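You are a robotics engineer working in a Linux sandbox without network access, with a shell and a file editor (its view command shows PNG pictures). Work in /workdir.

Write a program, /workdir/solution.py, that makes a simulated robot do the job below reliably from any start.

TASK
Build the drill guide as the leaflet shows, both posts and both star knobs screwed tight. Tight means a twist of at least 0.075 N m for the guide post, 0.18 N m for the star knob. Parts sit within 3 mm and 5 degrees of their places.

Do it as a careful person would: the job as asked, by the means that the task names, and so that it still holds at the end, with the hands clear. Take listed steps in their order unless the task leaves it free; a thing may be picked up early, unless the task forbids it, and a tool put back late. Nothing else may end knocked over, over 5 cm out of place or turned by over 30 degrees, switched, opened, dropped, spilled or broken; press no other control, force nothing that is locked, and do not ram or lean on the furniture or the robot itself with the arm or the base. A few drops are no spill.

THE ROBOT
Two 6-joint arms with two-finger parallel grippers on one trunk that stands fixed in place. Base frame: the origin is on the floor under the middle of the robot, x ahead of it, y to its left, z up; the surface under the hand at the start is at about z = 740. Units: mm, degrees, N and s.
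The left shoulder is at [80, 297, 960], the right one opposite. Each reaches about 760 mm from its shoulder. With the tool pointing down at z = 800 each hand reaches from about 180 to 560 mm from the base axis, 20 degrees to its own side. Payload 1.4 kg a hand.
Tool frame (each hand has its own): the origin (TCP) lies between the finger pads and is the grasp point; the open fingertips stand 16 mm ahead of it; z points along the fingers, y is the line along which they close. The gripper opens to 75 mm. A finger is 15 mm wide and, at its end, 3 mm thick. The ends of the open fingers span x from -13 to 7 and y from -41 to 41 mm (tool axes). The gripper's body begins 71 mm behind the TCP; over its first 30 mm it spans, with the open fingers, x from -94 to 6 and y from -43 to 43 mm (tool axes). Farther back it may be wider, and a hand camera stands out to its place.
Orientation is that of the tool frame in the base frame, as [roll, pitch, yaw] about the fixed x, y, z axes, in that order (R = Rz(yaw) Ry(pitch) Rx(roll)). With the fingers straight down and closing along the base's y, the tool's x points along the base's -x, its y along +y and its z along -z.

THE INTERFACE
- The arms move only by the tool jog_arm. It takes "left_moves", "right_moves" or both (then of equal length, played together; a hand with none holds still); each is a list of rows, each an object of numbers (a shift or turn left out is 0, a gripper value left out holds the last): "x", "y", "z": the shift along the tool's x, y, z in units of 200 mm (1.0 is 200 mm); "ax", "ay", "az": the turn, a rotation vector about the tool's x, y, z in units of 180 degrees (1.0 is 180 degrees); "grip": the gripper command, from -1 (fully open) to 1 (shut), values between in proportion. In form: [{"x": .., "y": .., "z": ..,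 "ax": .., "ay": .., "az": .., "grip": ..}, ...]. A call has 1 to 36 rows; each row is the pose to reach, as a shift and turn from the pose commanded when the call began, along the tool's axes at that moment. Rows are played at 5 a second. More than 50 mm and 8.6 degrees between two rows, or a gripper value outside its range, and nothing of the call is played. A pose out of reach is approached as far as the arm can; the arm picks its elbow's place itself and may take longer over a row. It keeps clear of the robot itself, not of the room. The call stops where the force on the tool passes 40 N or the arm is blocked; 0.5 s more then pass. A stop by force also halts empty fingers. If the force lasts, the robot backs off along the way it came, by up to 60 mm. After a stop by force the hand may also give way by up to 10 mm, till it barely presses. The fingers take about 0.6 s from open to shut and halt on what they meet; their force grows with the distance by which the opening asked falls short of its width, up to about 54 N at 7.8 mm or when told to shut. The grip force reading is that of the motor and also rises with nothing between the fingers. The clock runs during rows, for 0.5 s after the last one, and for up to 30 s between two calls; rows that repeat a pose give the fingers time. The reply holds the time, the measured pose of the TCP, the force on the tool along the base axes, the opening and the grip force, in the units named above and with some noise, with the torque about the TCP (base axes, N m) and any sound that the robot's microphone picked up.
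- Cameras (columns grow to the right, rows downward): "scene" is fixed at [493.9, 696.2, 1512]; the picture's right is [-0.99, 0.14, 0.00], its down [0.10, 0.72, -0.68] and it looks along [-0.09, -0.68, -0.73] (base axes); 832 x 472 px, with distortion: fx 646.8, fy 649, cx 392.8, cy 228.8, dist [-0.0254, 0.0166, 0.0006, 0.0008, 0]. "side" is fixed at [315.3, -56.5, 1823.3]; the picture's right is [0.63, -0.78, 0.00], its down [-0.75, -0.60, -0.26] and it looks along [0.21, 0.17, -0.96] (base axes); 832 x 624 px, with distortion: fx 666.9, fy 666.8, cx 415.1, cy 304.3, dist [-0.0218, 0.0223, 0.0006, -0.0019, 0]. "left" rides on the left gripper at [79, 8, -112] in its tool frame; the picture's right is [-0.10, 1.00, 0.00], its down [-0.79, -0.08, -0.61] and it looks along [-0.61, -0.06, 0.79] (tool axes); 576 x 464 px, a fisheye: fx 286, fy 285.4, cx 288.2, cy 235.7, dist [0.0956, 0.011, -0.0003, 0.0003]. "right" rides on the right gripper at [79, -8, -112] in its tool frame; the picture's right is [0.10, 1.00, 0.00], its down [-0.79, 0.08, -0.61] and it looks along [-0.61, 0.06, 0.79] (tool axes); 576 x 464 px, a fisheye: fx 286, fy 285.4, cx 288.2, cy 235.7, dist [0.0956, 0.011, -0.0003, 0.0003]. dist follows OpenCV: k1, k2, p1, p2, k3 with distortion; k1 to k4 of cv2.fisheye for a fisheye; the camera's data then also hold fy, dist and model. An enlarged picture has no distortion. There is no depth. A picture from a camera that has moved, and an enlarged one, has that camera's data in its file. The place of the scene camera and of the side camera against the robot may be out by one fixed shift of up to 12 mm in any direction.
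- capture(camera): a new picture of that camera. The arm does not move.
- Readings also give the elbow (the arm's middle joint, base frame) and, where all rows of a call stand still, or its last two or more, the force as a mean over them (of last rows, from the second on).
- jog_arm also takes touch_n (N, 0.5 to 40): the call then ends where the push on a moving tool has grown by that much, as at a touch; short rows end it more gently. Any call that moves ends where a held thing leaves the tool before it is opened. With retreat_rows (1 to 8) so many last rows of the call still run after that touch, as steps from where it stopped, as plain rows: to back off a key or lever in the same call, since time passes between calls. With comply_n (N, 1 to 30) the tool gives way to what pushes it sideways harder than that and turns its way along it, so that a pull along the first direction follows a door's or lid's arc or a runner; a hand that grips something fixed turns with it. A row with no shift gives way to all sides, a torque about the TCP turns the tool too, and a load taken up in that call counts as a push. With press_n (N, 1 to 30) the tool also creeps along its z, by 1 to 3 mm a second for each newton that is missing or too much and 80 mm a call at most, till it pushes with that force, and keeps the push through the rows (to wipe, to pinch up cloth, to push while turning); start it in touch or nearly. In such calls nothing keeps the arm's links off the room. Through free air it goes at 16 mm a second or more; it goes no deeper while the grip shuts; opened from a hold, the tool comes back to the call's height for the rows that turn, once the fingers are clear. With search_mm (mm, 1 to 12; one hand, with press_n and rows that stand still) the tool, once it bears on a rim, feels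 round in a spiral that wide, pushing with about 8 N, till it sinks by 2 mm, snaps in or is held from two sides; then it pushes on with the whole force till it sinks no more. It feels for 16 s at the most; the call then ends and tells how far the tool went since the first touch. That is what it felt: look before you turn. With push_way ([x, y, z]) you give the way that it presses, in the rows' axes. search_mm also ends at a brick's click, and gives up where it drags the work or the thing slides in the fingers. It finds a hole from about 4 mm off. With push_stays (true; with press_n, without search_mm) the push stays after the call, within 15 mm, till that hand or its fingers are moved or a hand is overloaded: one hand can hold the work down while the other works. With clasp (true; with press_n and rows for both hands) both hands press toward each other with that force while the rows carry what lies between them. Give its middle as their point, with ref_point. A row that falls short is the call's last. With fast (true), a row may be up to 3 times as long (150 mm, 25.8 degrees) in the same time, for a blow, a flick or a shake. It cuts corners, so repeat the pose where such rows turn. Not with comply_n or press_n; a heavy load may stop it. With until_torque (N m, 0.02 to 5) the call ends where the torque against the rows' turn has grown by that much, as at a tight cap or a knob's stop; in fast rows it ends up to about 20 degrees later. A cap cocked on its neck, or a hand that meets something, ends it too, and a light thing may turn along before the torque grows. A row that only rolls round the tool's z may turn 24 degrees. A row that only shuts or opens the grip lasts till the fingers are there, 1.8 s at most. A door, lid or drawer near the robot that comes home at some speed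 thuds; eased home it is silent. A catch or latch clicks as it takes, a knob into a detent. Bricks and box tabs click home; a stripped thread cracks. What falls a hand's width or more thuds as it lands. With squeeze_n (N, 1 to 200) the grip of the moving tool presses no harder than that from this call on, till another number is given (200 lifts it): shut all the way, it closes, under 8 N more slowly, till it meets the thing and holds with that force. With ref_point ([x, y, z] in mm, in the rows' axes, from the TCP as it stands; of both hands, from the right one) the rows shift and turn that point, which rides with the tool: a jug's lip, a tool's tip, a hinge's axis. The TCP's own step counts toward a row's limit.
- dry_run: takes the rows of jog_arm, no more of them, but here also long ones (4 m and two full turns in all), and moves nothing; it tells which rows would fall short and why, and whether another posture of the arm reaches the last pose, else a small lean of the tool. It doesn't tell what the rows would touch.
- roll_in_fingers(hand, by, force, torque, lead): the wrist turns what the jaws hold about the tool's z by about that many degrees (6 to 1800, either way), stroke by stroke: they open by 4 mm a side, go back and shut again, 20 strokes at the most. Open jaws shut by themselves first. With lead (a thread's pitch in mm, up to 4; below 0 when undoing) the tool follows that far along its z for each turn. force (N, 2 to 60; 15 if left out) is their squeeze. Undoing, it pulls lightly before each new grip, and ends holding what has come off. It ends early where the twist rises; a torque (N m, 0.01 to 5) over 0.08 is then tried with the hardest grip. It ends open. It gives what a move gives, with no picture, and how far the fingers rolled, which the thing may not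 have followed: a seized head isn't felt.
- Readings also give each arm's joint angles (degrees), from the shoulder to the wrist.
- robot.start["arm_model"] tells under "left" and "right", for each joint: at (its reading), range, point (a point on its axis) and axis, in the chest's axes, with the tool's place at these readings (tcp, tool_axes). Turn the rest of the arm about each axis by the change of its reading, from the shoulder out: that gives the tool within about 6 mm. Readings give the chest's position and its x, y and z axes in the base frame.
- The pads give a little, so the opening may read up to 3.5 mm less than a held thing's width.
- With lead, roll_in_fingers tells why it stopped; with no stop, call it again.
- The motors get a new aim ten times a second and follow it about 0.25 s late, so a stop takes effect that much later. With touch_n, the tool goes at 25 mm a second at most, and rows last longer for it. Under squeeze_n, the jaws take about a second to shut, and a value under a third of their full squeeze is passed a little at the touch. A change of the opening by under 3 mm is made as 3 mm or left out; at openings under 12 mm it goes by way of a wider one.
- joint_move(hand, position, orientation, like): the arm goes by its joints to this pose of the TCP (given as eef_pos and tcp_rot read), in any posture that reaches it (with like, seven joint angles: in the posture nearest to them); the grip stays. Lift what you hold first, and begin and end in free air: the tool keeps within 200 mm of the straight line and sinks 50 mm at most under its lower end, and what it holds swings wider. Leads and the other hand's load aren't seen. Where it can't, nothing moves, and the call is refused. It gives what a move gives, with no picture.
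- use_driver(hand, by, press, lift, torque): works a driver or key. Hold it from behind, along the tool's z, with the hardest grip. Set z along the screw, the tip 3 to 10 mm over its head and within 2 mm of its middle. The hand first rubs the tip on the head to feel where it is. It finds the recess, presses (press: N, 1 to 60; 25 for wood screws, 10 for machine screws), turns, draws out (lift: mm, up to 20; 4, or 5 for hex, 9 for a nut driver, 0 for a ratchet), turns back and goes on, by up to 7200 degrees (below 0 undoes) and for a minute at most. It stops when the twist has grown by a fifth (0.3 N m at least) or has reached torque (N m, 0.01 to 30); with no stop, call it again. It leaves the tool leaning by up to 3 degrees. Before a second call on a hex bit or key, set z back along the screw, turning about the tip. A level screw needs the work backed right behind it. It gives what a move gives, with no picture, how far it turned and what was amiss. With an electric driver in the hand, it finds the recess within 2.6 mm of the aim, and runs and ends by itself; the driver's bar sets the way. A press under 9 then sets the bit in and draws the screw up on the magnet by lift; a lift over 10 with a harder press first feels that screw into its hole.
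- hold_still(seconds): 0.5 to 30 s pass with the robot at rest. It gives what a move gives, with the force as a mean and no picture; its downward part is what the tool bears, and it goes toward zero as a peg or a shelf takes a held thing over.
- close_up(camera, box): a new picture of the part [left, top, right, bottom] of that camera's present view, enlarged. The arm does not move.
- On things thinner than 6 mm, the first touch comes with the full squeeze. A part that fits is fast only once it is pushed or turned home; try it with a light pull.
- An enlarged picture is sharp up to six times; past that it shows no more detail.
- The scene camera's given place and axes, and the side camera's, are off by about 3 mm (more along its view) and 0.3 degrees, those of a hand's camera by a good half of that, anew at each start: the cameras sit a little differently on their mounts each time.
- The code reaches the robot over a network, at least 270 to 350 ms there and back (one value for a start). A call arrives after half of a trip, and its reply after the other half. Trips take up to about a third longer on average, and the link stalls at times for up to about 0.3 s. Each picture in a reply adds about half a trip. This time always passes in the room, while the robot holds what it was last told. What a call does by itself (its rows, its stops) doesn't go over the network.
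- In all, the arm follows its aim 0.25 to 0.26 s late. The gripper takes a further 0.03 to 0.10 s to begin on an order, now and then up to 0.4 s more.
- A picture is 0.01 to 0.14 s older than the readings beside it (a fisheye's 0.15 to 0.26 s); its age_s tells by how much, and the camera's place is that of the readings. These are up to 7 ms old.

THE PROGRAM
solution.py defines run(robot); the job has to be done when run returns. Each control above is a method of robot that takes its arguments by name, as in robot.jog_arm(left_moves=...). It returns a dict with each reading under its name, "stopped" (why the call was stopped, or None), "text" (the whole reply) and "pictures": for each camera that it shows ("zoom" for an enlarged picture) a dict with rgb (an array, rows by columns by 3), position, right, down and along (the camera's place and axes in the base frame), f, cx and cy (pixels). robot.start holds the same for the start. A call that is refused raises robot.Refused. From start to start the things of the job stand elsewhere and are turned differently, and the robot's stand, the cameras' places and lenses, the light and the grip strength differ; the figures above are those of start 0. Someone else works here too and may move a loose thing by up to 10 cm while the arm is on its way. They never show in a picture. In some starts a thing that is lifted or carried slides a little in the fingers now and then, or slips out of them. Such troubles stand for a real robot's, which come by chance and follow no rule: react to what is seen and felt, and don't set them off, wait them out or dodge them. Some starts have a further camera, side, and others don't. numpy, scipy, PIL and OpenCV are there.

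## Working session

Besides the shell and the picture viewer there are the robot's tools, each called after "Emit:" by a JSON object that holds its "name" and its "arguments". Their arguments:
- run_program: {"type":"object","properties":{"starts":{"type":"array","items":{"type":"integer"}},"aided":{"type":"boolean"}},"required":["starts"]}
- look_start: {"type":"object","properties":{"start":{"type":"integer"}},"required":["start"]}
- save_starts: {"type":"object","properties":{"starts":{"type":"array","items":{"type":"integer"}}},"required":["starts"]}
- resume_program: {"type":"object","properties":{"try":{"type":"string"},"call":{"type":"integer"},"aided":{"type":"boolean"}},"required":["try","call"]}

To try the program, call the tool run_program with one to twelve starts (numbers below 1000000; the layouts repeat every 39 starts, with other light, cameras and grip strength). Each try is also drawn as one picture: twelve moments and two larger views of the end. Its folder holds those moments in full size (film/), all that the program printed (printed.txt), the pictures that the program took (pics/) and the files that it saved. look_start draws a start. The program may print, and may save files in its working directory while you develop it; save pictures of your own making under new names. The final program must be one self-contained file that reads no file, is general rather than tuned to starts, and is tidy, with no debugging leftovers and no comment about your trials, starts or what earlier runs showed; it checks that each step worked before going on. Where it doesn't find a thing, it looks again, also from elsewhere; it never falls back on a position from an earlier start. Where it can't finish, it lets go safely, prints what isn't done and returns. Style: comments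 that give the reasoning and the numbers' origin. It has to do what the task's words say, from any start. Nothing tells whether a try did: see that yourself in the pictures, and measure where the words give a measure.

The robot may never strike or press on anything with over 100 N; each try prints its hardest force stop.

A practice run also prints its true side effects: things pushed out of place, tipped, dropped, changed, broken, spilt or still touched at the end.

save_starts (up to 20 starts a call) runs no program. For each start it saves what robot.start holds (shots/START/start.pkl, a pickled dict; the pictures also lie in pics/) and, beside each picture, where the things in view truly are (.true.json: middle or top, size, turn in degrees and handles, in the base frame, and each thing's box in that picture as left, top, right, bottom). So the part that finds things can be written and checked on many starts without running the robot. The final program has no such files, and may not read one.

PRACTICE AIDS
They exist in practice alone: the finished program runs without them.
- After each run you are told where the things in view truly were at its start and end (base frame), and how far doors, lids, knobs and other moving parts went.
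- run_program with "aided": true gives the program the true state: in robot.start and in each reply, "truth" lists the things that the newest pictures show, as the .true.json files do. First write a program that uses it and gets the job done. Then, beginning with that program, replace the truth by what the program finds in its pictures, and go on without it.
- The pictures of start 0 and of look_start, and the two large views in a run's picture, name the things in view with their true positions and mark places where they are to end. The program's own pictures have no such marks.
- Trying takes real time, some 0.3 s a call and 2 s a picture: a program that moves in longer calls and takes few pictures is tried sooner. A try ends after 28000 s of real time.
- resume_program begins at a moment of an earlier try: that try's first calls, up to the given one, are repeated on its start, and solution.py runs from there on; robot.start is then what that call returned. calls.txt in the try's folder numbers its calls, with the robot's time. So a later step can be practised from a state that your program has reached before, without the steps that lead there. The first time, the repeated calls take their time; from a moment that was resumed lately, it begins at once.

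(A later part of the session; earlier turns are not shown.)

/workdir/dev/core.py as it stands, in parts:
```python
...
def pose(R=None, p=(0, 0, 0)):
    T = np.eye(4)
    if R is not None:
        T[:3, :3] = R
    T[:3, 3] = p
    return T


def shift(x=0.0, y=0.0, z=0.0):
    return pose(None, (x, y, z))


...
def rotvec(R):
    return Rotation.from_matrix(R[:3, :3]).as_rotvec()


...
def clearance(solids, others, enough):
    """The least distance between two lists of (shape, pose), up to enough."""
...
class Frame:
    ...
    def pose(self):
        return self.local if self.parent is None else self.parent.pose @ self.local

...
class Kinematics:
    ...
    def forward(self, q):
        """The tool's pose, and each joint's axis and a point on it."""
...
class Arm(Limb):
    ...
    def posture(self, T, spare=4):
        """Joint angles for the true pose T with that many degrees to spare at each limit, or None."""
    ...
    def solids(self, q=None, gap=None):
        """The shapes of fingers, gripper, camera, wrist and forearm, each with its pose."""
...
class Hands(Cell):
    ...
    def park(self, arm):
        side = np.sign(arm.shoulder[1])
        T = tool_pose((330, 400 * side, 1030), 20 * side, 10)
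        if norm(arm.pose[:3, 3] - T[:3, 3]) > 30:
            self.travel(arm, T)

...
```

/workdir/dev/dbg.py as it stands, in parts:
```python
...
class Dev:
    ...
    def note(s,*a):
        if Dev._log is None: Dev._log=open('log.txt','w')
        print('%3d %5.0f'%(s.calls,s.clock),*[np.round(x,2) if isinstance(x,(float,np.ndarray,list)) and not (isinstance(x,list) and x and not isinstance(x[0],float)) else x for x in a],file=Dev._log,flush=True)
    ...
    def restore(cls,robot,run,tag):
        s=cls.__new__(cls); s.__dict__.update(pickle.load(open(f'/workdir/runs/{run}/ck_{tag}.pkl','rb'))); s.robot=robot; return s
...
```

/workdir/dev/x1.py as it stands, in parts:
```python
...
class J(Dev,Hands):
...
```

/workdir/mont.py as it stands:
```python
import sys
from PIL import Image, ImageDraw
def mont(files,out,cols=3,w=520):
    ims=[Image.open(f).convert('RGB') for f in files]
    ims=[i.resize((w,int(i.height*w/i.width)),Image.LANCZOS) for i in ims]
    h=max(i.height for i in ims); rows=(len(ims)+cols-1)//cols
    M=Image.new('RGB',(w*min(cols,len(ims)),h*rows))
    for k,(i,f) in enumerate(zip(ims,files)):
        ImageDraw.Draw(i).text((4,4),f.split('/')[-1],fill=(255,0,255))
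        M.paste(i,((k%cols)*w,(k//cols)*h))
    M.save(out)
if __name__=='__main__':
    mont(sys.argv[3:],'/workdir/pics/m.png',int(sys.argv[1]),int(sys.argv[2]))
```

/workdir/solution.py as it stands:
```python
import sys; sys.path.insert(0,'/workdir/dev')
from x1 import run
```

```bash
cd /workdir && cat > lg.sh <<'EOF'
#!/bin/bash
grep -v -E "fit.*True|travel|finger" /workdir/runs/$1*/log.txt | sed -E 's/np.float64//g; s/ +/ /g; s/\[ /[/g; s/ \]/]/g' | cut -c1-${2:-150}
EOF
chmod +x lg.sh; ./lg.sh 016 | head -1;  ./lg.sh 016 | sed -n '/===== 3/,$p' | head -130
```

```text
 0 0 {'name': 'guide post', 'centre': [583.0, 198.0, 836.0], 'size': [12.0, 12.0, 181.0], 'yaw': -14.0, 'tilt': 0, 'foot_top_z': [746.0, 927.0]}
197 340 ===== 3 post
197 340 plan post left 15.23 (50, 28, 0)
207 356 post believed [583.51 197.05 836.55] foot 746.1 lean 0.6 true [583. 198. 836.] [746. 927.] 0 -14.0
207 356 at grasp [0.7 0.46 -0.1 0.06 -0.2 -0.21] [-3.4 0.4 -0.4]
208 358 closed 11.2 35.3 [-2.51 0.81 -0.08]
210 360 lifted 11.2 [-1.47 0.4 -2.98] [-0.44 -0.1 -1.82 -0.07 0.72 -0.09]
210 360 post believed [581.41 196.39 873.87] foot 783.4 lean 1.7 true [581. 198. 873.] [782. 963.] 1 -14.0
214 369 fit right insert sup 0.16 n 74 sur 0.1 False
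218 374 fit left insert sup 0.36 n 93 sur 0.5 False
219 374 fit right insert sup 0.14 n 139 sur 0.1 False
219 374 seen [-0. 1.68 18.81] [0.4 0.06 -0.07] F [-1.9 0.1 -2.1] gap 11.2
223 381 hover [0.28 -0.05 15.77] [0.07 -0.06 0.35] F [0.9 0.2 -1.6] gap 11.2
223 381 post believed [404.21 -44.29 858.32] foot 767.8 lean 0.1 true [403. -45. 858.] [768. 949.] 0 -44.0
224 384 down [0.3 -0.18 3.04] [-0.01 -0.14 0.3] F [-0.44 0.13 5.17] gap 11.2
224 384 post believed [404.12 -44.21 845.58] foot 755.1 lean 0.1 true [403. -45. 847.] [757. 938.] 0 -44.0
227 387 fit left insert sup 0.19 n 56 sur 0.4 False
228 387 fit right insert sup 0.15 n 104 sur 0.1 False
228 387 released [0.09 -0.01 5.54] 0.11
228 387 post believed [404.49 -43.66 848.09] foot 757.6 lean 0.1 true [403. -44. 847.] [757. 938.] 0 -44.0
228 387 CHECKPOINT 3a call 228
229 393 sweep right 0 100 120
235 408 stroke 0 0.06 [-0.6 -1. 8.7] 11.0 left 5.24 [403, -44] z756 t0 y-164 [407, 15] z740 t0 y-94
241 421 stroke 1 0.07 [4.3 2.6 10.1] 11.2 left 5.27 [403, -44] z756 t0 y78 [407, 15] z740 t0 y-94
247 434 stroke 2 0.04 [4.7 1.6 9.7] 11.0 left 4.93 [403, -45] z755 t0 y-42 [407, 15] z740 t0 y-94
253 446 stroke 3 0.04 [4.2 1.6 10.4] 11.0 left 4.67 [403, -44] z755 t0 y-162 [407, 15] z740 t0 y-94
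259 459 stroke 4 0.05 [6. 3. 10.] 11.0 left 4.31 [403, -45] z754 t0 y80 [407, 15] z740 t0 y-94
265 472 stroke 5 0.04 [3.1 1.9 9.4] 11.0 left 3.77 [403, -44] z754 t0 y-39 [407, 15] z740 t0 y-94
271 486 stroke 6 0.04 [1.8 1.1 9.5] 11.0 left 3.52 [403, -44] z753 t0 y-158 [407, 15] z740 t0 y-94
277 498 stroke 7 0.07 [2.3 0.8 9.4] 11.0 left 3.0 [403, -44] z753 t0 y82 [407, 15] z740 t0 y-94
283 511 stroke 8 0.16 [3.3 1.2 9.4] 11.2 left 2.65 [403, -44] z752 t0 y-34 [407, 15] z740 t0 y-94
290 526 stroke 9 0.08 [5.9 3.2 8.4] 11.0 left 2.18 [402, -44] z752 t0 y-44 [407, 16] z740 t0 y-94
296 539 stroke 10 0.24 [4.3 2.1 10.] 11.0 left 2.19 [402, -44] z752 t0 y-44 [407, 15] z740 t0 y-94
298 541 CHECKPOINT 3 call 298
298 541 ===== 4 seat
300 548 plan seat left 15.47 (330, 10, 90)
306 558 seat believed [353.99 152.37 746.96] foot 740.0 lean 0.0 true [356. 151. 747.] [740. 754.] 0 -74.0
306 558 at grasp [0.28 0.2 -0.3 -0.03 0.1 0.1] [-1.1 0.9 1.3]
307 562 closed 25.2 15.8 [-0.44 0.11 0.53]
309 564 lifted 25.2 [-0.89 0.29 -1.55] [-0.62 -0. 0.3 -0.27 -1.23 -0.03]
309 564 seat believed [355.41 153.17 784.3] foot 777.3 lean 1.2 true [356. 153. 785.] [778. 792.] 0 -74.0
311 569 fit left insert sup 0.31 n 77 sur 1.2 False
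315 578 fit left insert sup 0.40 n 107 sur 0.6 False
316 578 seen [0.29 -0.44 171.9] [-0.18 0.37 -0.21] F [7.1 -3.7 1.6] gap 25.2
320 584 hover [0.18 0.38 168.65] [-0.06 -0.11 0.09] F [-5.6 3. -2.5] gap 25.2
320 584 seat believed [411.99 74.65 941.71] foot 934.7 lean 0.1 true [411. 74. 943.] [936. 950.] 1 -124.0
321 586 STOP jog_arm stopped in row 1 (left hand): the force on the tool changed by as much as was asked; the commanded pose now li
321 586 touch [0.24 -0.09 169.35] [-0.16 -0.12 0.09] F [-6.3 4.5 -2.3] gap 25.2
322 588 STOP jog_arm stopped in row 4 (left hand): the force on the tool changed by as much as was asked; the commanded pose now li
322 588 touch [0.47 -0.48 149.35] [-0. 0.09 0.13] F [-1.4 0.9 -1.3] gap 25.2
323 591 down [-0.18 -0.15 94.37] [-0.08 0.18 -0.15] F [-6.4 4.5 -0.4] gap 25.2
323 591 seat believed [411.7 75.22 867.42] foot 860.4 lean 0.2 true [411. 75. 869.] [862. 876.] 1 -124.0
324 592 TEXT heard: thud
327 594 fit right seat sup 0.60 n 16 sur 2.1 False
327 594 released [0.25 -0.19 -0.03] 0.09
327 594 seat believed [412.09 75.12 773.03] foot 766.0 lean 0.1 true [411. 75. 773.] [766. 780.] 0 -124.0
327 594 CHECKPOINT 4 call 327
327 594 ===== 5 seat
328 600 plan seat left 16.04 (300, 20, 110)
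334 610 seat believed [389.22 230.82 747.01] foot 740.0 lean 0.0 true [393. 231. 747.] [740. 754.] 0 -125.0
334 610 at grasp [0.59 -0.1 0.52 0.08 0.11 -0.02] [-1.4 0.2 1.3]
335 613 closed 24.4 15.8 [-0.05 0.16 0.28]
337 615 lifted 24.4 [0.53 0.16 -2.41] [-0.74 0.05 1.27 -0.05 -0.96 0.07]
337 615 seat believed [390.68 229.46 784.95] foot 777.9 lean 0.9 true [393. 230. 785.] [778. 792.] 0 -124.0
339 620 fit left insert sup 0.17 n 70 sur 0.4 False
341 625 fit right insert sup 0.18 n 80 sur 0.1 False
344 628 seen [0.65 -0.29 170.55] [-0.08 0.07 0.25] F [-2.5 2. -2.6] gap 24.2
349 637 hover [0.18 -0.13 168.47] [-0.07 0.06 0.05] F [-1.1 1.2 0.] gap 24.2
349 637 seat believed [403.62 -43.9 941.52] foot 934.5 lean 0.1 true [403. -43. 941.] [934. 948.] 1 -153.0
350 638 STOP jog_arm stopped in row 1 (left hand): the force on the tool changed by as much as was asked; the commanded pose now li
350 638 touch [-0.14 0.14 168.87] [-0.07 0.06 0.05] F [-1.1 0.4 -1.3] gap 24.2
351 639 STOP jog_arm stopped in row 1 (left hand): the force on the tool changed by as much as was asked; the commanded pose now li
351 639 touch [-0.54 -0. 168.27] [-0.07 0.06 0.15] F [0.6 -1.5 1.2] gap 24.2
352 640 STOP jog_arm stopped in row 1 (left hand): the force on the tool changed by as much as was asked; the commanded pose now li
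352 640 touch [0.21 0.42 168.88] [-0.07 0.06 0.05] F [-1.6 2.3 -0.2] gap 24.2
352 640 down [0.21 0.42 168.88] [-0.07 0.06 0.05] F [-1.6 2.3 -0.2] gap 24.2
355 642 seen [-1.04 -0.21 170.76] [0.27 0.22 0.16] F [-5.5 5.7 -2.8] gap 24.2
356 645 hover [0.45 -0.23 168.56] [0.08 0.14 -0.04] F [-6.3 5.3 -3.1] gap 24.2
356 645 seat believed [403.46 -43.89 941.6] foot 934.6 lean 0.1 true [403. -43. 941.] [934. 949.] 1 -153.0
357 647 STOP jog_arm stopped in row 5 (left hand): the force on the tool changed by as much as was asked; the commanded pose now li
357 647 touch [-0.33 0.36 142.4] [-0.04 0.1 0.07] F [1.5 -1. 0.4] gap 24.2
358 648 STOP jog_arm stopped in row 1 (left hand): the force on the tool changed by as much as was asked; the commanded pose now li
358 648 touch [-0.71 0.37 142.41] [-0.01 0.01 0.13] F [-5.3 5. -2.6] gap 24.2
359 649 STOP jog_arm stopped in row 1 (left hand): the force on the tool changed by as much as was asked; the commanded pose now li
359 649 touch [-0.71 0.22 142.01] [-0.04 0.09 0.16] F [-4.3 4.9 -2.6] gap 24.2
359 649 down [-0.71 0.22 142.01] [-0.04 0.09 0.16] F [-4.3 4.9 -2.6] gap 24.2
362 651 seen [-1.03 -0.64 171.12] [-0.25 0.2 0.11] F [4.5 -4.5 0.8] gap 24.2
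363 654 hover [-0.14 -0.37 168.59] [-0.07 0.28 0.01] F [-5. 6. -4.] gap 24.2
363 654 seat believed [403.66 -43.99 941.63] foot 934.6 lean 0.3 true [403. -43. 943.] [936. 950.] 1 -153.0
364 655 STOP jog_arm stopped in row 1 (left hand): the force on the tool changed by as much as was asked; the commanded pose now li
364 655 touch [-0.8 -0.16 168.91] [-0.07 0.28 0.11] F [3.1 -3. 1.8] gap 24.2
365 657 STOP jog_arm stopped in row 1 (left hand): the force on the tool changed by as much as was asked; the commanded pose now li
365 657 touch [0.22 0.07 167.49] [-0.16 0.24 0.01] F [-3.7 4.5 -2.4] gap 24.2
366 658 STOP jog_arm stopped in row 1 (left hand): the force on the tool changed by as much as was asked; the commanded pose now li
366 658 touch [-0.13 -0.06 167.18] [-0.13 0.16 0.18] F [-5.7 5.6 -2.3] gap 24.2
366 658 down [-0.13 -0.06 167.18] [-0.13 0.16 0.18] F [-5.7 5.6 -2.3] gap 24.2
369 659 seen [-0.64 -0.14 170.97] [0.09 0.22 -0.26] F [4.4 -4.8 3.2] gap 24.2
375 671 hover [-1.03 0.38 170.13] [0.04 0.11 0.22] F [0.9 -2. 1.] gap 24.2
375 671 seat believed [404.95 -44.3 943.17] foot 936.2 lean 0.1 true [404. -45. 945.] [938. 952.] 1 -153.0
376 672 STOP jog_arm stopped in row 1 (left hand): the force on the tool changed by as much as was asked; the commanded pose now li
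376 672 touch [-0.96 -0.47 168.53] [-0.05 0.07 0.21] F [1.4 -1.4 0.5] gap 24.2
377 673 STOP jog_arm stopped in row 2 (left hand): the force on the tool changed by as much as was asked; the commanded pose now li
377 673 touch [-0.61 -0.02 167.72] [-0.14 0.03 0.12] F [-1.4 1.5 0.3] gap 24.2
378 674 STOP jog_arm stopped in row 1 (left hand): the force on the tool changed by as much as was asked; the commanded pose now li
378 674 touch [-0.74 -0.05 168.14] [-0.14 0.03 0.11] F [1.4 -2.8 0.1] gap 24.2
378 674 down [-0.74 -0.05 168.14] [-0.14 0.03 0.11] F [1.4 -2.8 0.1] gap 24.2
382 677 seen [-0.65 0.27 172.39] [-0.02 0.45 -0.16] F [-2.2 2.2 -1.2] gap 24.2
385 683 hover [0.04 -0.36 168.1] [-0.27 0.04 0.05] F [3. -2.2 0.9] gap 24.2
385 683 seat believed [403.51 -44.12 941.15] foot 934.1 lean 0.3 true [402. -44. 941.] [934. 949.] 1 -153.0
386 685 STOP jog_arm stopped in row 3 (left hand): the force on the tool changed by as much as was asked; the commanded pose now li
386 685 touch [-0.1 -0. 154.68] [0. 0.06 0.02] F [-4.8 3.9 -1.7] gap 24.2
387 686 STOP jog_arm stopped in row 2 (left hand): the force on the tool changed by as much as was asked; the commanded pose now li
387 686 touch [0.2 0.17 154.38] [0. 0.07 0.12] F [-2.2 2.7 -1.] gap 24.2
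388 688 STOP jog_arm stopped in row 2 (left hand): the force on the tool changed by as much as was asked; the commanded pose now li
388 688 touch [0.37 -0.03 151.45] [0.03 -0.02 0.09] F [-3.2 4.4 -2.2] gap 24.2
388 688 down [0.37 -0.03 151.45] [0.03 -0.02 0.09] F [-3.2 4.4 -2.2] gap 24.2
391 689 seen [0.2 0.18 173.12] [0.26 0.05 0.07] F [-4.2 3.6 -2.3] gap 24.2
397 698 hover [-0.03 0.41 169.62] [0.03 -0.16 0.25] F [-6.4 5.6 -2.7] gap 24.2
397 698 seat believed [404.28 -44.56 942.67] foot 935.7 lean 0.2 true [403. -44. 944.] [936. 951.] 1 -152.0
398 700 STOP jog_arm stopped in row 1 (left hand): the force on the tool changed by as much as was asked; the commanded pose now li
398 700 touch [0.11 0.46 169.32] [0.03 -0.15 0.24] F [-2.4 2.5 -1.7] gap 24.2
399 701 STOP jog_arm stopped in row 2 (left hand): the force on the tool changed by as much as was asked; the commanded pose now li
399 701 touch [0.46 0.06 167.83] [0.03 -0.16 0.14] F [-1.4 0.9 -1.] gap 24.2
400 702 STOP jog_arm stopped in row 1 (left hand): the force on the tool changed by as much as was asked; the commanded pose now li
400 702 touch [-0.13 -0.01 167.01] [0.02 -0.16 0.24] F [-2.8 2.4 -1.4] gap 24.2
400 702 down [-0.13 -0.01 167.01] [0.02 -0.16 0.24] F [-2.8 2.4 -1.4] gap 24.2
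400 702 seat believed [404.19 -44.14 940.06] foot 933.1 lean 0.2 true [403. -44. 941.] [933. 948.] 1 -152.0
403 705 fit left insert sup 0.26 n 98 sur 0.7 False
404 705 fit right insert sup 0.18 n 151 sur 0.3 False
404 705 released [-0.05 -0.22 0.72] 0.23
404 705 seat believed [402.92 -45.34 773.77] foot 766.8 lean 0.2 true [402. -44. 773.] [766. 780.] 0 -144.0
```

```bash
cd /workdir && ./lg.sh 016 | sed -n '/===== 0/,/===== 2/p' | grep -v -E "believed|STOP"; ./lg.sh 016 | sed -n '/===== 6/,$p' | grep -v -E "STOP|touch|insert sup|believed"; cd runs/016_start3/ov; ls | head -22 | tr '\n' ' '
```

```text
 6 6 ===== 0 insert
 7 9 plan insert left 16.75 (30, 0, 20)
 13 18 at grasp [0.07 -0.19 0.45 -0.11 -0.39 -0.11] [-3.7 1.5 0.7]
 14 20 closed 42.8 26.0 [0.9 -0.25 0.92]
 16 22 lifted 42.8 [0.16 0.15 -2.18] [0.53 -0.13 0.53 0.41 0.39 -0.1]
 23 33 seen [0.16 0.36 17.27] [-0.02 0.08 0.07] F [0.1 -0.8 0.5] gap 42.8
 24 36 hover [-0.11 0.16 12.82] [-0.02 0.08 0.07] F [-2.8 2.5 0.9] gap 42.8
 25 39 down [0.09 0.27 -1.44] [-0.02 0.09 0.17] F [-0.62 0.61 4.33] gap 42.8
 29 42 released [0.23 0.58 0.16] 0.35
 29 42 CHECKPOINT 0 call 29
 29 42 ===== 1 bush
 30 48 plan bush left 11.38 (300, 52, 110)
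 36 57 at grasp [0.03 0.46 0.92 -0.11 -0.68 -0.02] [0.7 -0.2 0.7]
 37 60 closed 17.6 15.9 [-0.16 0.45 0.44]
 39 62 lifted 17.6 [1.42 -0.48 -2.26] [-1.29 0.12 0.61 -0.09 1.09 0.09]
 46 73 seen [0.17 0.63 25.54] [0.02 0.41 -0.21] F [-0.4 -0.7 1.2] gap 17.6
 49 78 hover [-0.07 0.32 21.84] [0.12 0.21 0.17] F [0.8 0.3 0.5] gap 17.6
 50 82 down [-2.27 5.77 5.85] [1.53 0.56 0.05] F [-2.14 1.61 4.75] gap 17.6
 56 89 fit left insert sup 0.19 n 321 sur 0.4 False
 57 89 fit right insert sup 0.20 n 323 sur 0.1 False
 57 89 fit right bush sup 0.29 n 85 sur 1.3 False
 57 89 seen [0.71 -2.22 27.12] [-2.69 -1.52 0.17] F [-1.3 1. 0.7] gap 17.6
 63 98 hover [-0.13 -0.01 22.28] [-0.13 0.11 -0.08] F [-1. 1.8 2.] gap 17.6
 64 102 down [-2.65 5.51 9.33] [1.43 0.84 0.02] F [-1.94 1.16 6.31] gap 17.6
 68 106 fit left insert sup 0.16 n 318 sur 0.2 False
 69 106 fit right insert sup 0.21 n 319 sur 0.2 False
 69 106 fit right bush sup 0.28 n 81 sur 4.1 False
 69 106 seen [0.58 -3.33 26.17] [-4.17 -1.37 0.24] F [0.1 -0.1 -1.3] gap 17.6
 75 115 hover [-1.03 0.93 23.] [0.35 0.09 0.18] F [1.5 -0.9 -0.5] gap 17.6
 76 119 down [-4.39 9.81 16.91] [3.09 1.36 -0.03] F [-2.44 0.95 6.57] gap 17.6
 80 123 fit left insert sup 0.20 n 333 sur 0.1 False
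 81 123 fit right insert sup 0.20 n 325 sur 0.2 False
 81 123 fit right bush sup 0.20 n 74 sur 0.9 False
 81 123 seen [-2.2 0.66 27.08] [0.45 0.72 0.27] F [0. 0.7 -0.6] gap 17.6
 87 132 hover [-0.81 0.31 22.07] [0.11 0.03 0.01] F [-0.2 -0.3 1.] gap 17.6
 88 136 down [-4.64 9.83 6.38] [3.12 1.25 -0.06] F [-2.58 2.06 6.08] gap 17.6
 92 140 fit left insert sup 0.15 n 331 sur 0.2 False
 92 140 fit left bush sup 0.35 n 68 sur 2.0 False
 93 140 fit right insert sup 0.22 n 317 sur 0.2 False
 93 140 fit right bush sup 0.24 n 54 sur 4.7 False
 93 140 seen [-0.18 0.95 25.74] [0.35 0.13 0.1] F [0.7 0.3 2.9] gap 17.6
 98 150 hover [-0.29 -0. 22.4] [0.02 0.12 0.06] F [-0.1 -0.1 -5.2] gap 17.6
 99 153 down [-4.32 9.46 3.99] [2.6 1.3 -0.05] F [-2.21 1.66 5.48] gap 17.6
103 157 fit left insert sup 0.16 n 314 sur 0.1 False
103 157 fit left bush sup 0.38 n 68 sur 2.3 False
104 157 fit right insert sup 0.19 n 318 sur 0.2 False
104 157 fit right bush sup 0.19 n 64 sur 2.8 False
104 157 seen [-0.05 -0.99 24.44] [-0.22 0.01 -0.03] F [1.2 -0.7 -1.5] gap 17.6
109 165 hover [0.03 -0.37 21.75] [0.06 -0.1 0.34] F [0.2 1. -1.4] gap 17.6
110 169 down [-4.94 9.54 4.] [3.02 1.21 0.35] F [-1.91 1.54 4.7] gap 17.6
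113 172 fit left insert sup 0.20 n 203 sur 0.3 False
114 172 fit right insert sup 0.21 n 207 sur 0.3 False
114 172 fit right bush sup 0.18 n 64 sur 0.4 False
114 172 released [0.12 -0.09 0.64] 0.1
114 172 CHECKPOINT 1 call 114
114 172 ===== 2 post
404 705 ===== 6 spring
405 712 plan spring left 17.06 (330, 10, 90)
411 722 at grasp [-0.48 -0.25 -0.29 0.11 -0.17 0.25] [-0.3 0.7 0.2]
412 725 closed 19.2 14.6 [0.43 -0.05 0.22]
414 727 lifted 19.2 [0.1 -0.25 -2.09] [-0.44 -0.1 -0.99 0.13 -0.5 0.07]
418 736 fit right spring sup 0.33 n 48 sur 1.6 False
421 738 seen [-0.08 -0.85 156.95] [-0.59 0.16 0.11] F [4. -2. 1.1] gap 19.2
422 742 hover [-0.13 0. 154.81] [-0.39 -0.02 0.18] F [2.8 -2.6 0.4] gap 19.2
423 746 down [-0.44 0.52 69.99] [0.06 0.1 -0.21] F [0.2 -0.4 0.5] gap 19.2
427 749 released [0.03 0.25 -1.13] 0.07
427 749 CHECKPOINT 6 call 427
427 749 ===== 7 spring
428 755 plan spring left 15.99 (330, 20, 80)
434 765 at grasp [0.08 -0.11 0.44 -0.25 -0.06 -0.23] [-2. 1.7 0.]
435 768 closed 18.8 14.4 [-0.48 0.26 1.07]
437 770 lifted 18.8 [0.31 0.08 -1.96] [1.05 -0.09 -0.24 -0.21 0.32 -0.21]
441 779 fit right spring sup 0.08 n 47 sur 0.4 False
444 782 fit right spring sup 0.45 n 96 sur 7.3 False
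444 782 seen [-0.16 -0.18 155.4] [-0.37 0.2 0.53] F [3.5 -3.1 1.] gap 18.6
447 787 hover [-0.33 -0.13 154.39] [0.12 0.21 0.06] F [2.4 -2.3 0.8] gap 18.6
448 792 down [0.91 3.48 66.04] [0.67 -0.22 0.] F [-1. -0.4 0.9] gap 18.6
451 794 fit right spring sup 0.35 n 92 sur 3.4 False
451 794 seen [0.09 -0.61 160.57] [-1.09 0.33 -0.21] F [-2.9 2.6 -2.5] gap 18.6
454 800 hover [-0.31 0.1 155.] [-0.13 0.04 0.19] F [1.5 -0.2 -0.7] gap 18.6
457 804 down [0.14 0.03 147.8] [-0.05 0.03 0.2] F [0.3 0.3 -2.1] gap 18.6
462 807 seen [-0.98 -2.24 159.62] [2.24 -0.12 -0.25] F [-1.9 1.7 -2.1] gap 18.6
464 812 hover [-0.28 0.03 155.46] [0.21 0.25 0.01] F [-2.4 2.8 -2.1] gap 18.6
467 816 down [-0.79 -0.38 142.59] [-0.1 0.29 0.12] F [0.8 -1. -1.1] gap 18.6
472 820 seen [-1.51 -0.05 156.35] [0.04 0.39 0.36] F [0. 0.7 -0.5] gap 18.6
475 826 hover [-0.03 0.03 154.2] [0.12 0.27 -0.08] F [1. -1.5 -1.9] gap 18.6
478 829 down [0.28 1.01 149.11] [0.4 0.15 -0.12] F [-1.7 0.8 -0.6] gap 18.6
481 831 seen [0.51 -0.22 159.05] [-0. 0.02 -0.37] F [-3.9 3. -2.4] gap 18.6
487 840 hover [0.34 0.35 154.71] [0.21 0.11 0.06] F [0.1 0.3 -1.1] gap 18.6
490 844 down [-0.16 0.42 147.64] [0.2 0.11 0.16] F [-0.1 0.6 -1.] gap 18.6
493 845 seen [-0.12 -0.09 159.27] [0.22 0.01 0.02] F [-4.1 3.2 -2.3] gap 18.6
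498 853 hover [-0.09 -0. 154.25] [0.01 0.04 0.02] F [-1.1 1.5 -0.8] gap 18.6
501 857 down [-0.15 0.19 146.38] [0.1 0.03 0.02] F [-0.4 1.3 -1.6] gap 18.6
505 860 released [-0.33 0.07 -1.02] 0.36
505 860 CHECKPOINT 7 call 505
505 860 ===== 8 carriage
506 866 plan carriage right 13.5 (0, 36, 120)
512 874 at grasp [-0.26 -0.26 -0.17 0.27 0.26 0.09] [0.3 -0.2 0.9]
513 877 closed 10.4 52.9 [1.19 0.38 1.16]
515 879 lifted 10.4 [0.87 0.47 -5.12] [-1.32 -0.64 0.26 0.41 -0.47 -0.2]
526 894 seen [0.43 1.57 102.53] [0.21 -0.01 -0.24] F [-2.9 -1.9 -5.4] gap 10.4
527 899 hover [0.15 -0.3 99.38] [-0.16 0.08 -0.17] F [0.8 1.5 -2.9] gap 10.4
528 904 down [0.35 -1.38 -0.16] [-0.67 -0.55 0.2] F [-0.1 0.1 -2.7] gap 10.4
532 907 released [0.1 0.03 -2.38] 0.43
532 907 CHECKPOINT 8 call 532
532 907 ===== 9 yoke
533 915 plan yoke right 13.42 (0, 20, 130)
539 925 at grasp [-0.92 -0.05 1.34 -0.15 0.26 0.17] [-0.1 1. 1.2]
540 927 closed 69.8 35.9 [-0.6 0.03 1.78]
542 929 lifted 69.8 [0.04 0.39 -1.24] [0.28 0.11 0.78 0.08 -0.31 0.04]
0003_l.jpg 0006_r.jpg 0009_l.jpg 0011_l.jpg 0013_l.jpg 0016_l.jpg 0018_l.jpg 0020_r.jpg 0022_l.jpg 0023_r.jpg 0028_l.jpg 0029_r.jpg 0032_l.jpg 0034_l.jpg 0036_l.jpg 0039_l.jpg 0041_l.jpg 0043_r.jpg 0045_l.jpg 0046_r.jpg 0056_l.jpg 0057_r.jpg 
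```

```bash
cd /workdir/dev && python3 - <<'EOF'
from x1 import *
s=J.restore(None,'016_start3','1')
L,R=s.arms
for a in s.arms: print(a.q/DEG,a.pose[:3,3],a.pose[:3,2])
for h in (0,-15,-30): q=L.posture(shift(z=h)@L.pose,0); print(q/DEG, clearance(L.solids(q),R.solids(),200))
EOF
ls ../runs/016_start3/film; cd ../runs/016_start3; python3 /workdir/mont.py 2 640 film/02_*.png ov/0113_l.jpg
```

```text
[ 38.4  28.3 141.3 -52.   84.8   0.1] [400.84  19.45 802.52] [ 0.63 -0.6  -0.5 ]
[ 37.8   1.9 156.8 -34.   81.8  -2.1] [318.48 -71.68 849.06] [ 0.56  0.62 -0.55]
[ 38.31  28.3  141.39 -52.11  84.92   0.06] 58.72841874668474
[ 38.34  32.08 141.29 -55.78  84.94   0.07] 58.341772467561796
[ 38.36  35.94 140.95 -59.28  84.96   0.08] 57.903548125642274
00_0s.png
01_36s.png
02_70s.png
03_109s.png
04_153s.png
05_215s.png
06_298s.png
07_421s.png
08_585s.png
09_689s.png
10_806s.png
11_935s.png
```

View /workdir/pics/m.png

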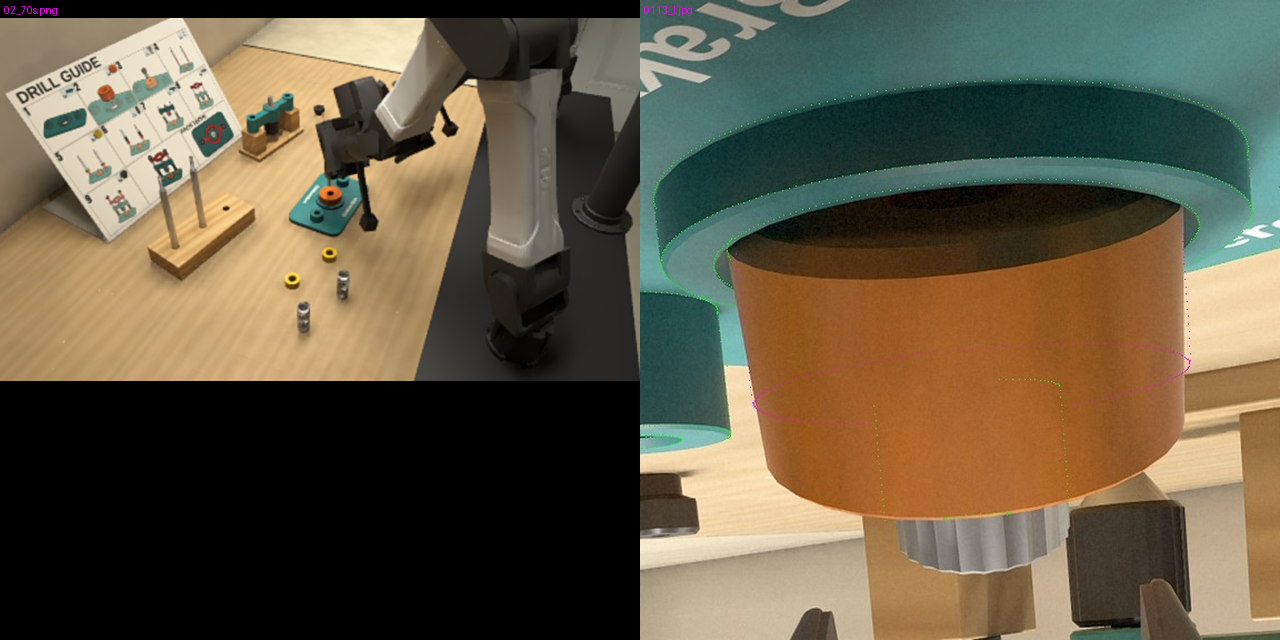

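```bash
cd /workdir && cat > dev/x4.py <<'EOF'
from x1 import *
def run(robot):
    s=J(robot); L,R=s.arms; s.park(R)
    def sweep(q0,j,end):
        q0=np.array(q0,float)*DEG; path=[L.q+(q0-L.q)*(k+1)/10 for k in range(10)]
        vals=np.linspace(q0[j]/DEG,end,26)
        for v in vals: q=q0.copy(); q[j]=v*DEG; path.append(q)
        rows=[]
        for q in path:
            c=inv(L.read)@L.forward(q)[0]; rows.append(dict(zip(("x","y","z","ax","ay","az"),np.r_[c[:3,3]/200,rotvec(c)/np.pi].tolist())))
        try: t=robot.dry_run(left_moves=rows)['text']
        except robot.Refused as e: t=str(e)
        import re
        m=re.search(r'rows? (\d+)',t)
        s.note(q0/DEG,j,end,'->',vals[int(m.group(1))-11].round(0) if m and int(m.group(1))>10 else None,t[:170].replace('\n',' | '))
    for j5,j6 in((90,0),(90,100),(90,-100),(55,0),(125,0),(55,90),(125,90),(30,0)):
        sweep([10,30,125,-10,j5,j6],3,-86)
    for j6 in (0,100):
        sweep([10,20,80,40,90,j6],3,86)
    for j4,j6 in((60,0),(60,100),(60,-100),(0,0),(-30,0)):
        sweep([10,30,100,j4,90,j6],4,5)
    sweep([10,0,110,0,90,0],2,172); sweep([10,-10,110,30,90,0],2,172); sweep([10,50,70,30,90,0],2,16)
EOF
sed -i 's/from x1/from x4/' solution.py
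```

```text
(no output)
```

Emit:
{"name": "run_program", "arguments": {"starts": [3]}}

```text
start 3: the program ran to its end; ended at 8 s after 19 calls; force stops 0; side effects: none; picture: runs/017_start3/film.png
truly, at the start (base frame, mm): drill guide base middle [407.0, 15.0, 753.0], turned -94.0 degrees; centre insert middle [412.0, 142.0, 752.0], turned -91.0 degrees; drill bush middle [569.0, 140.0, 770.0], turned -104.0 degrees; spring seat middle [356.0, 151.0, 747.0], turned -74.0 degrees; return spring middle [307.0, 223.0, 767.0], turned -107.0 degrees; spring seat middle [393.0, 231.0, 747.0], turned -125.0 degrees; return spring middle [341.0, 305.0, 767.0], turned -84.0 degrees; chuck carriage middle [610.0, -140.0, 806.0], turned -105.0 degrees; top yoke middle [423.0, -191.0, 748.0], turned -53.0 degrees; guide post middle [599.0, 261.0, 836.0], turned -14.0 degrees; star knob middle [556.0, -301.0, 750.0], turned -27.0 degrees; guide post middle [583.0, 198.0, 836.0], turned -14.0 degrees; star knob middle [408.0, -324.0, 750.0], turned 21.0 degrees; post rack middle [583.0, 198.0, 757.0], turned -104.0 degrees
truly, at the end (base frame, mm): drill guide base middle [407.0, 15.0, 753.0], turned -94.0 degrees; centre insert middle [412.0, 142.0, 752.0], turned -91.0 degrees; drill bush middle [569.0, 140.0, 770.0], turned -104.0 degrees; spring seat middle [356.0, 151.0, 747.0], turned -74.0 degrees; return spring middle [307.0, 223.0, 767.0], turned -107.0 degrees; spring seat middle [393.0, 231.0, 747.0], turned -125.0 degrees; return spring middle [341.0, 305.0, 767.0], turned -84.0 degrees; chuck carriage middle [610.0, -140.0, 806.0], turned -105.0 degrees; top yoke middle [423.0, -191.0, 748.0], turned -53.0 degrees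; guide post middle [599.0, 261.0, 836.0], turned -14.0 degrees; star knob middle [556.0, -301.0, 750.0], turned -27.0 degrees; guide post middle [583.0, 198.0, 836.0], turned -14.0 degrees; star knob middle [408.0, -324.0, 750.0], turned 21.0 degrees; post rack middle [583.0, 198.0, 757.0], turned -104.0 degrees
```

```bash
cd /workdir && ./lg.sh 017 210
```

```text
 1 2 [10. 30. 125. -10. 90. 0.] 3 -86 -> None every row is in reach
 1 2 [10. 30. 125. -10. 90. 100.] 3 -86 -> None every row is in reach
 1 2 [10. 30. 125. -10. 90. -100.] 3 -86 -> None every row is in reach
 1 2 [10. 30. 125. -10. 55. 0.] 3 -86 -> None every row is in reach
 1 2 [10. 30. 125. -10. 125. 0.] 3 -86 -> None every row is in reach
 1 2 [10. 30. 125. -10. 55. 90.] 3 -86 -> None every row is in reach
 1 2 [10. 30. 125. -10. 125. 90.] 3 -86 -> None every row is in reach
 1 2 [10. 30. 125. -10. 30. 0.] 3 -86 -> None every row is in reach
 1 2 [10. 20. 80. 40. 90. 0.] 3 86 -> None every row is in reach
 1 2 [10. 20. 80. 40. 90. 100.] 3 86 -> None every row is in reach
 1 2 [10. 30. 100. 60. 90. 0.] 4 5 -> None every row is in reach
 1 2 [10. 30. 100. 60. 90. 100.] 4 5 -> None every row is in reach
 1 2 [10. 30. 100. 60. 90. -100.] 4 5 -> None every row is in reach
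 1 2 [10. 30. 100. 0. 90. 0.] 4 5 -> None every row is in reach
 1 2 [10. 30. 100. -30. 90. 0.] 4 5 -> None every row is in reach
 1 2 [10. 0. 110. 0. 90. 0.] 2 172 -> 155.0 left hand would fall short: row 29, 30, 31, 32, 33, 34, 35, 36 (row 29: the arm would meet the robot's body; short by 7.0 mm and 1.0 degrees; no clear posture reaches
 1 2 [10. -10. 110. 30. 90. 0.] 2 172 -> 150.0 left hand would fall short: row 27, 28, 29, 30, 31, 32, 33, 34, 35, 36 (row 27: the arm would meet the robot's body; short by 12.0 mm and 2.0 degrees; no clear pos
 1 2 [10. 50. 70. 30. 90. 0.] 2 16 -> None every row is in reach
```

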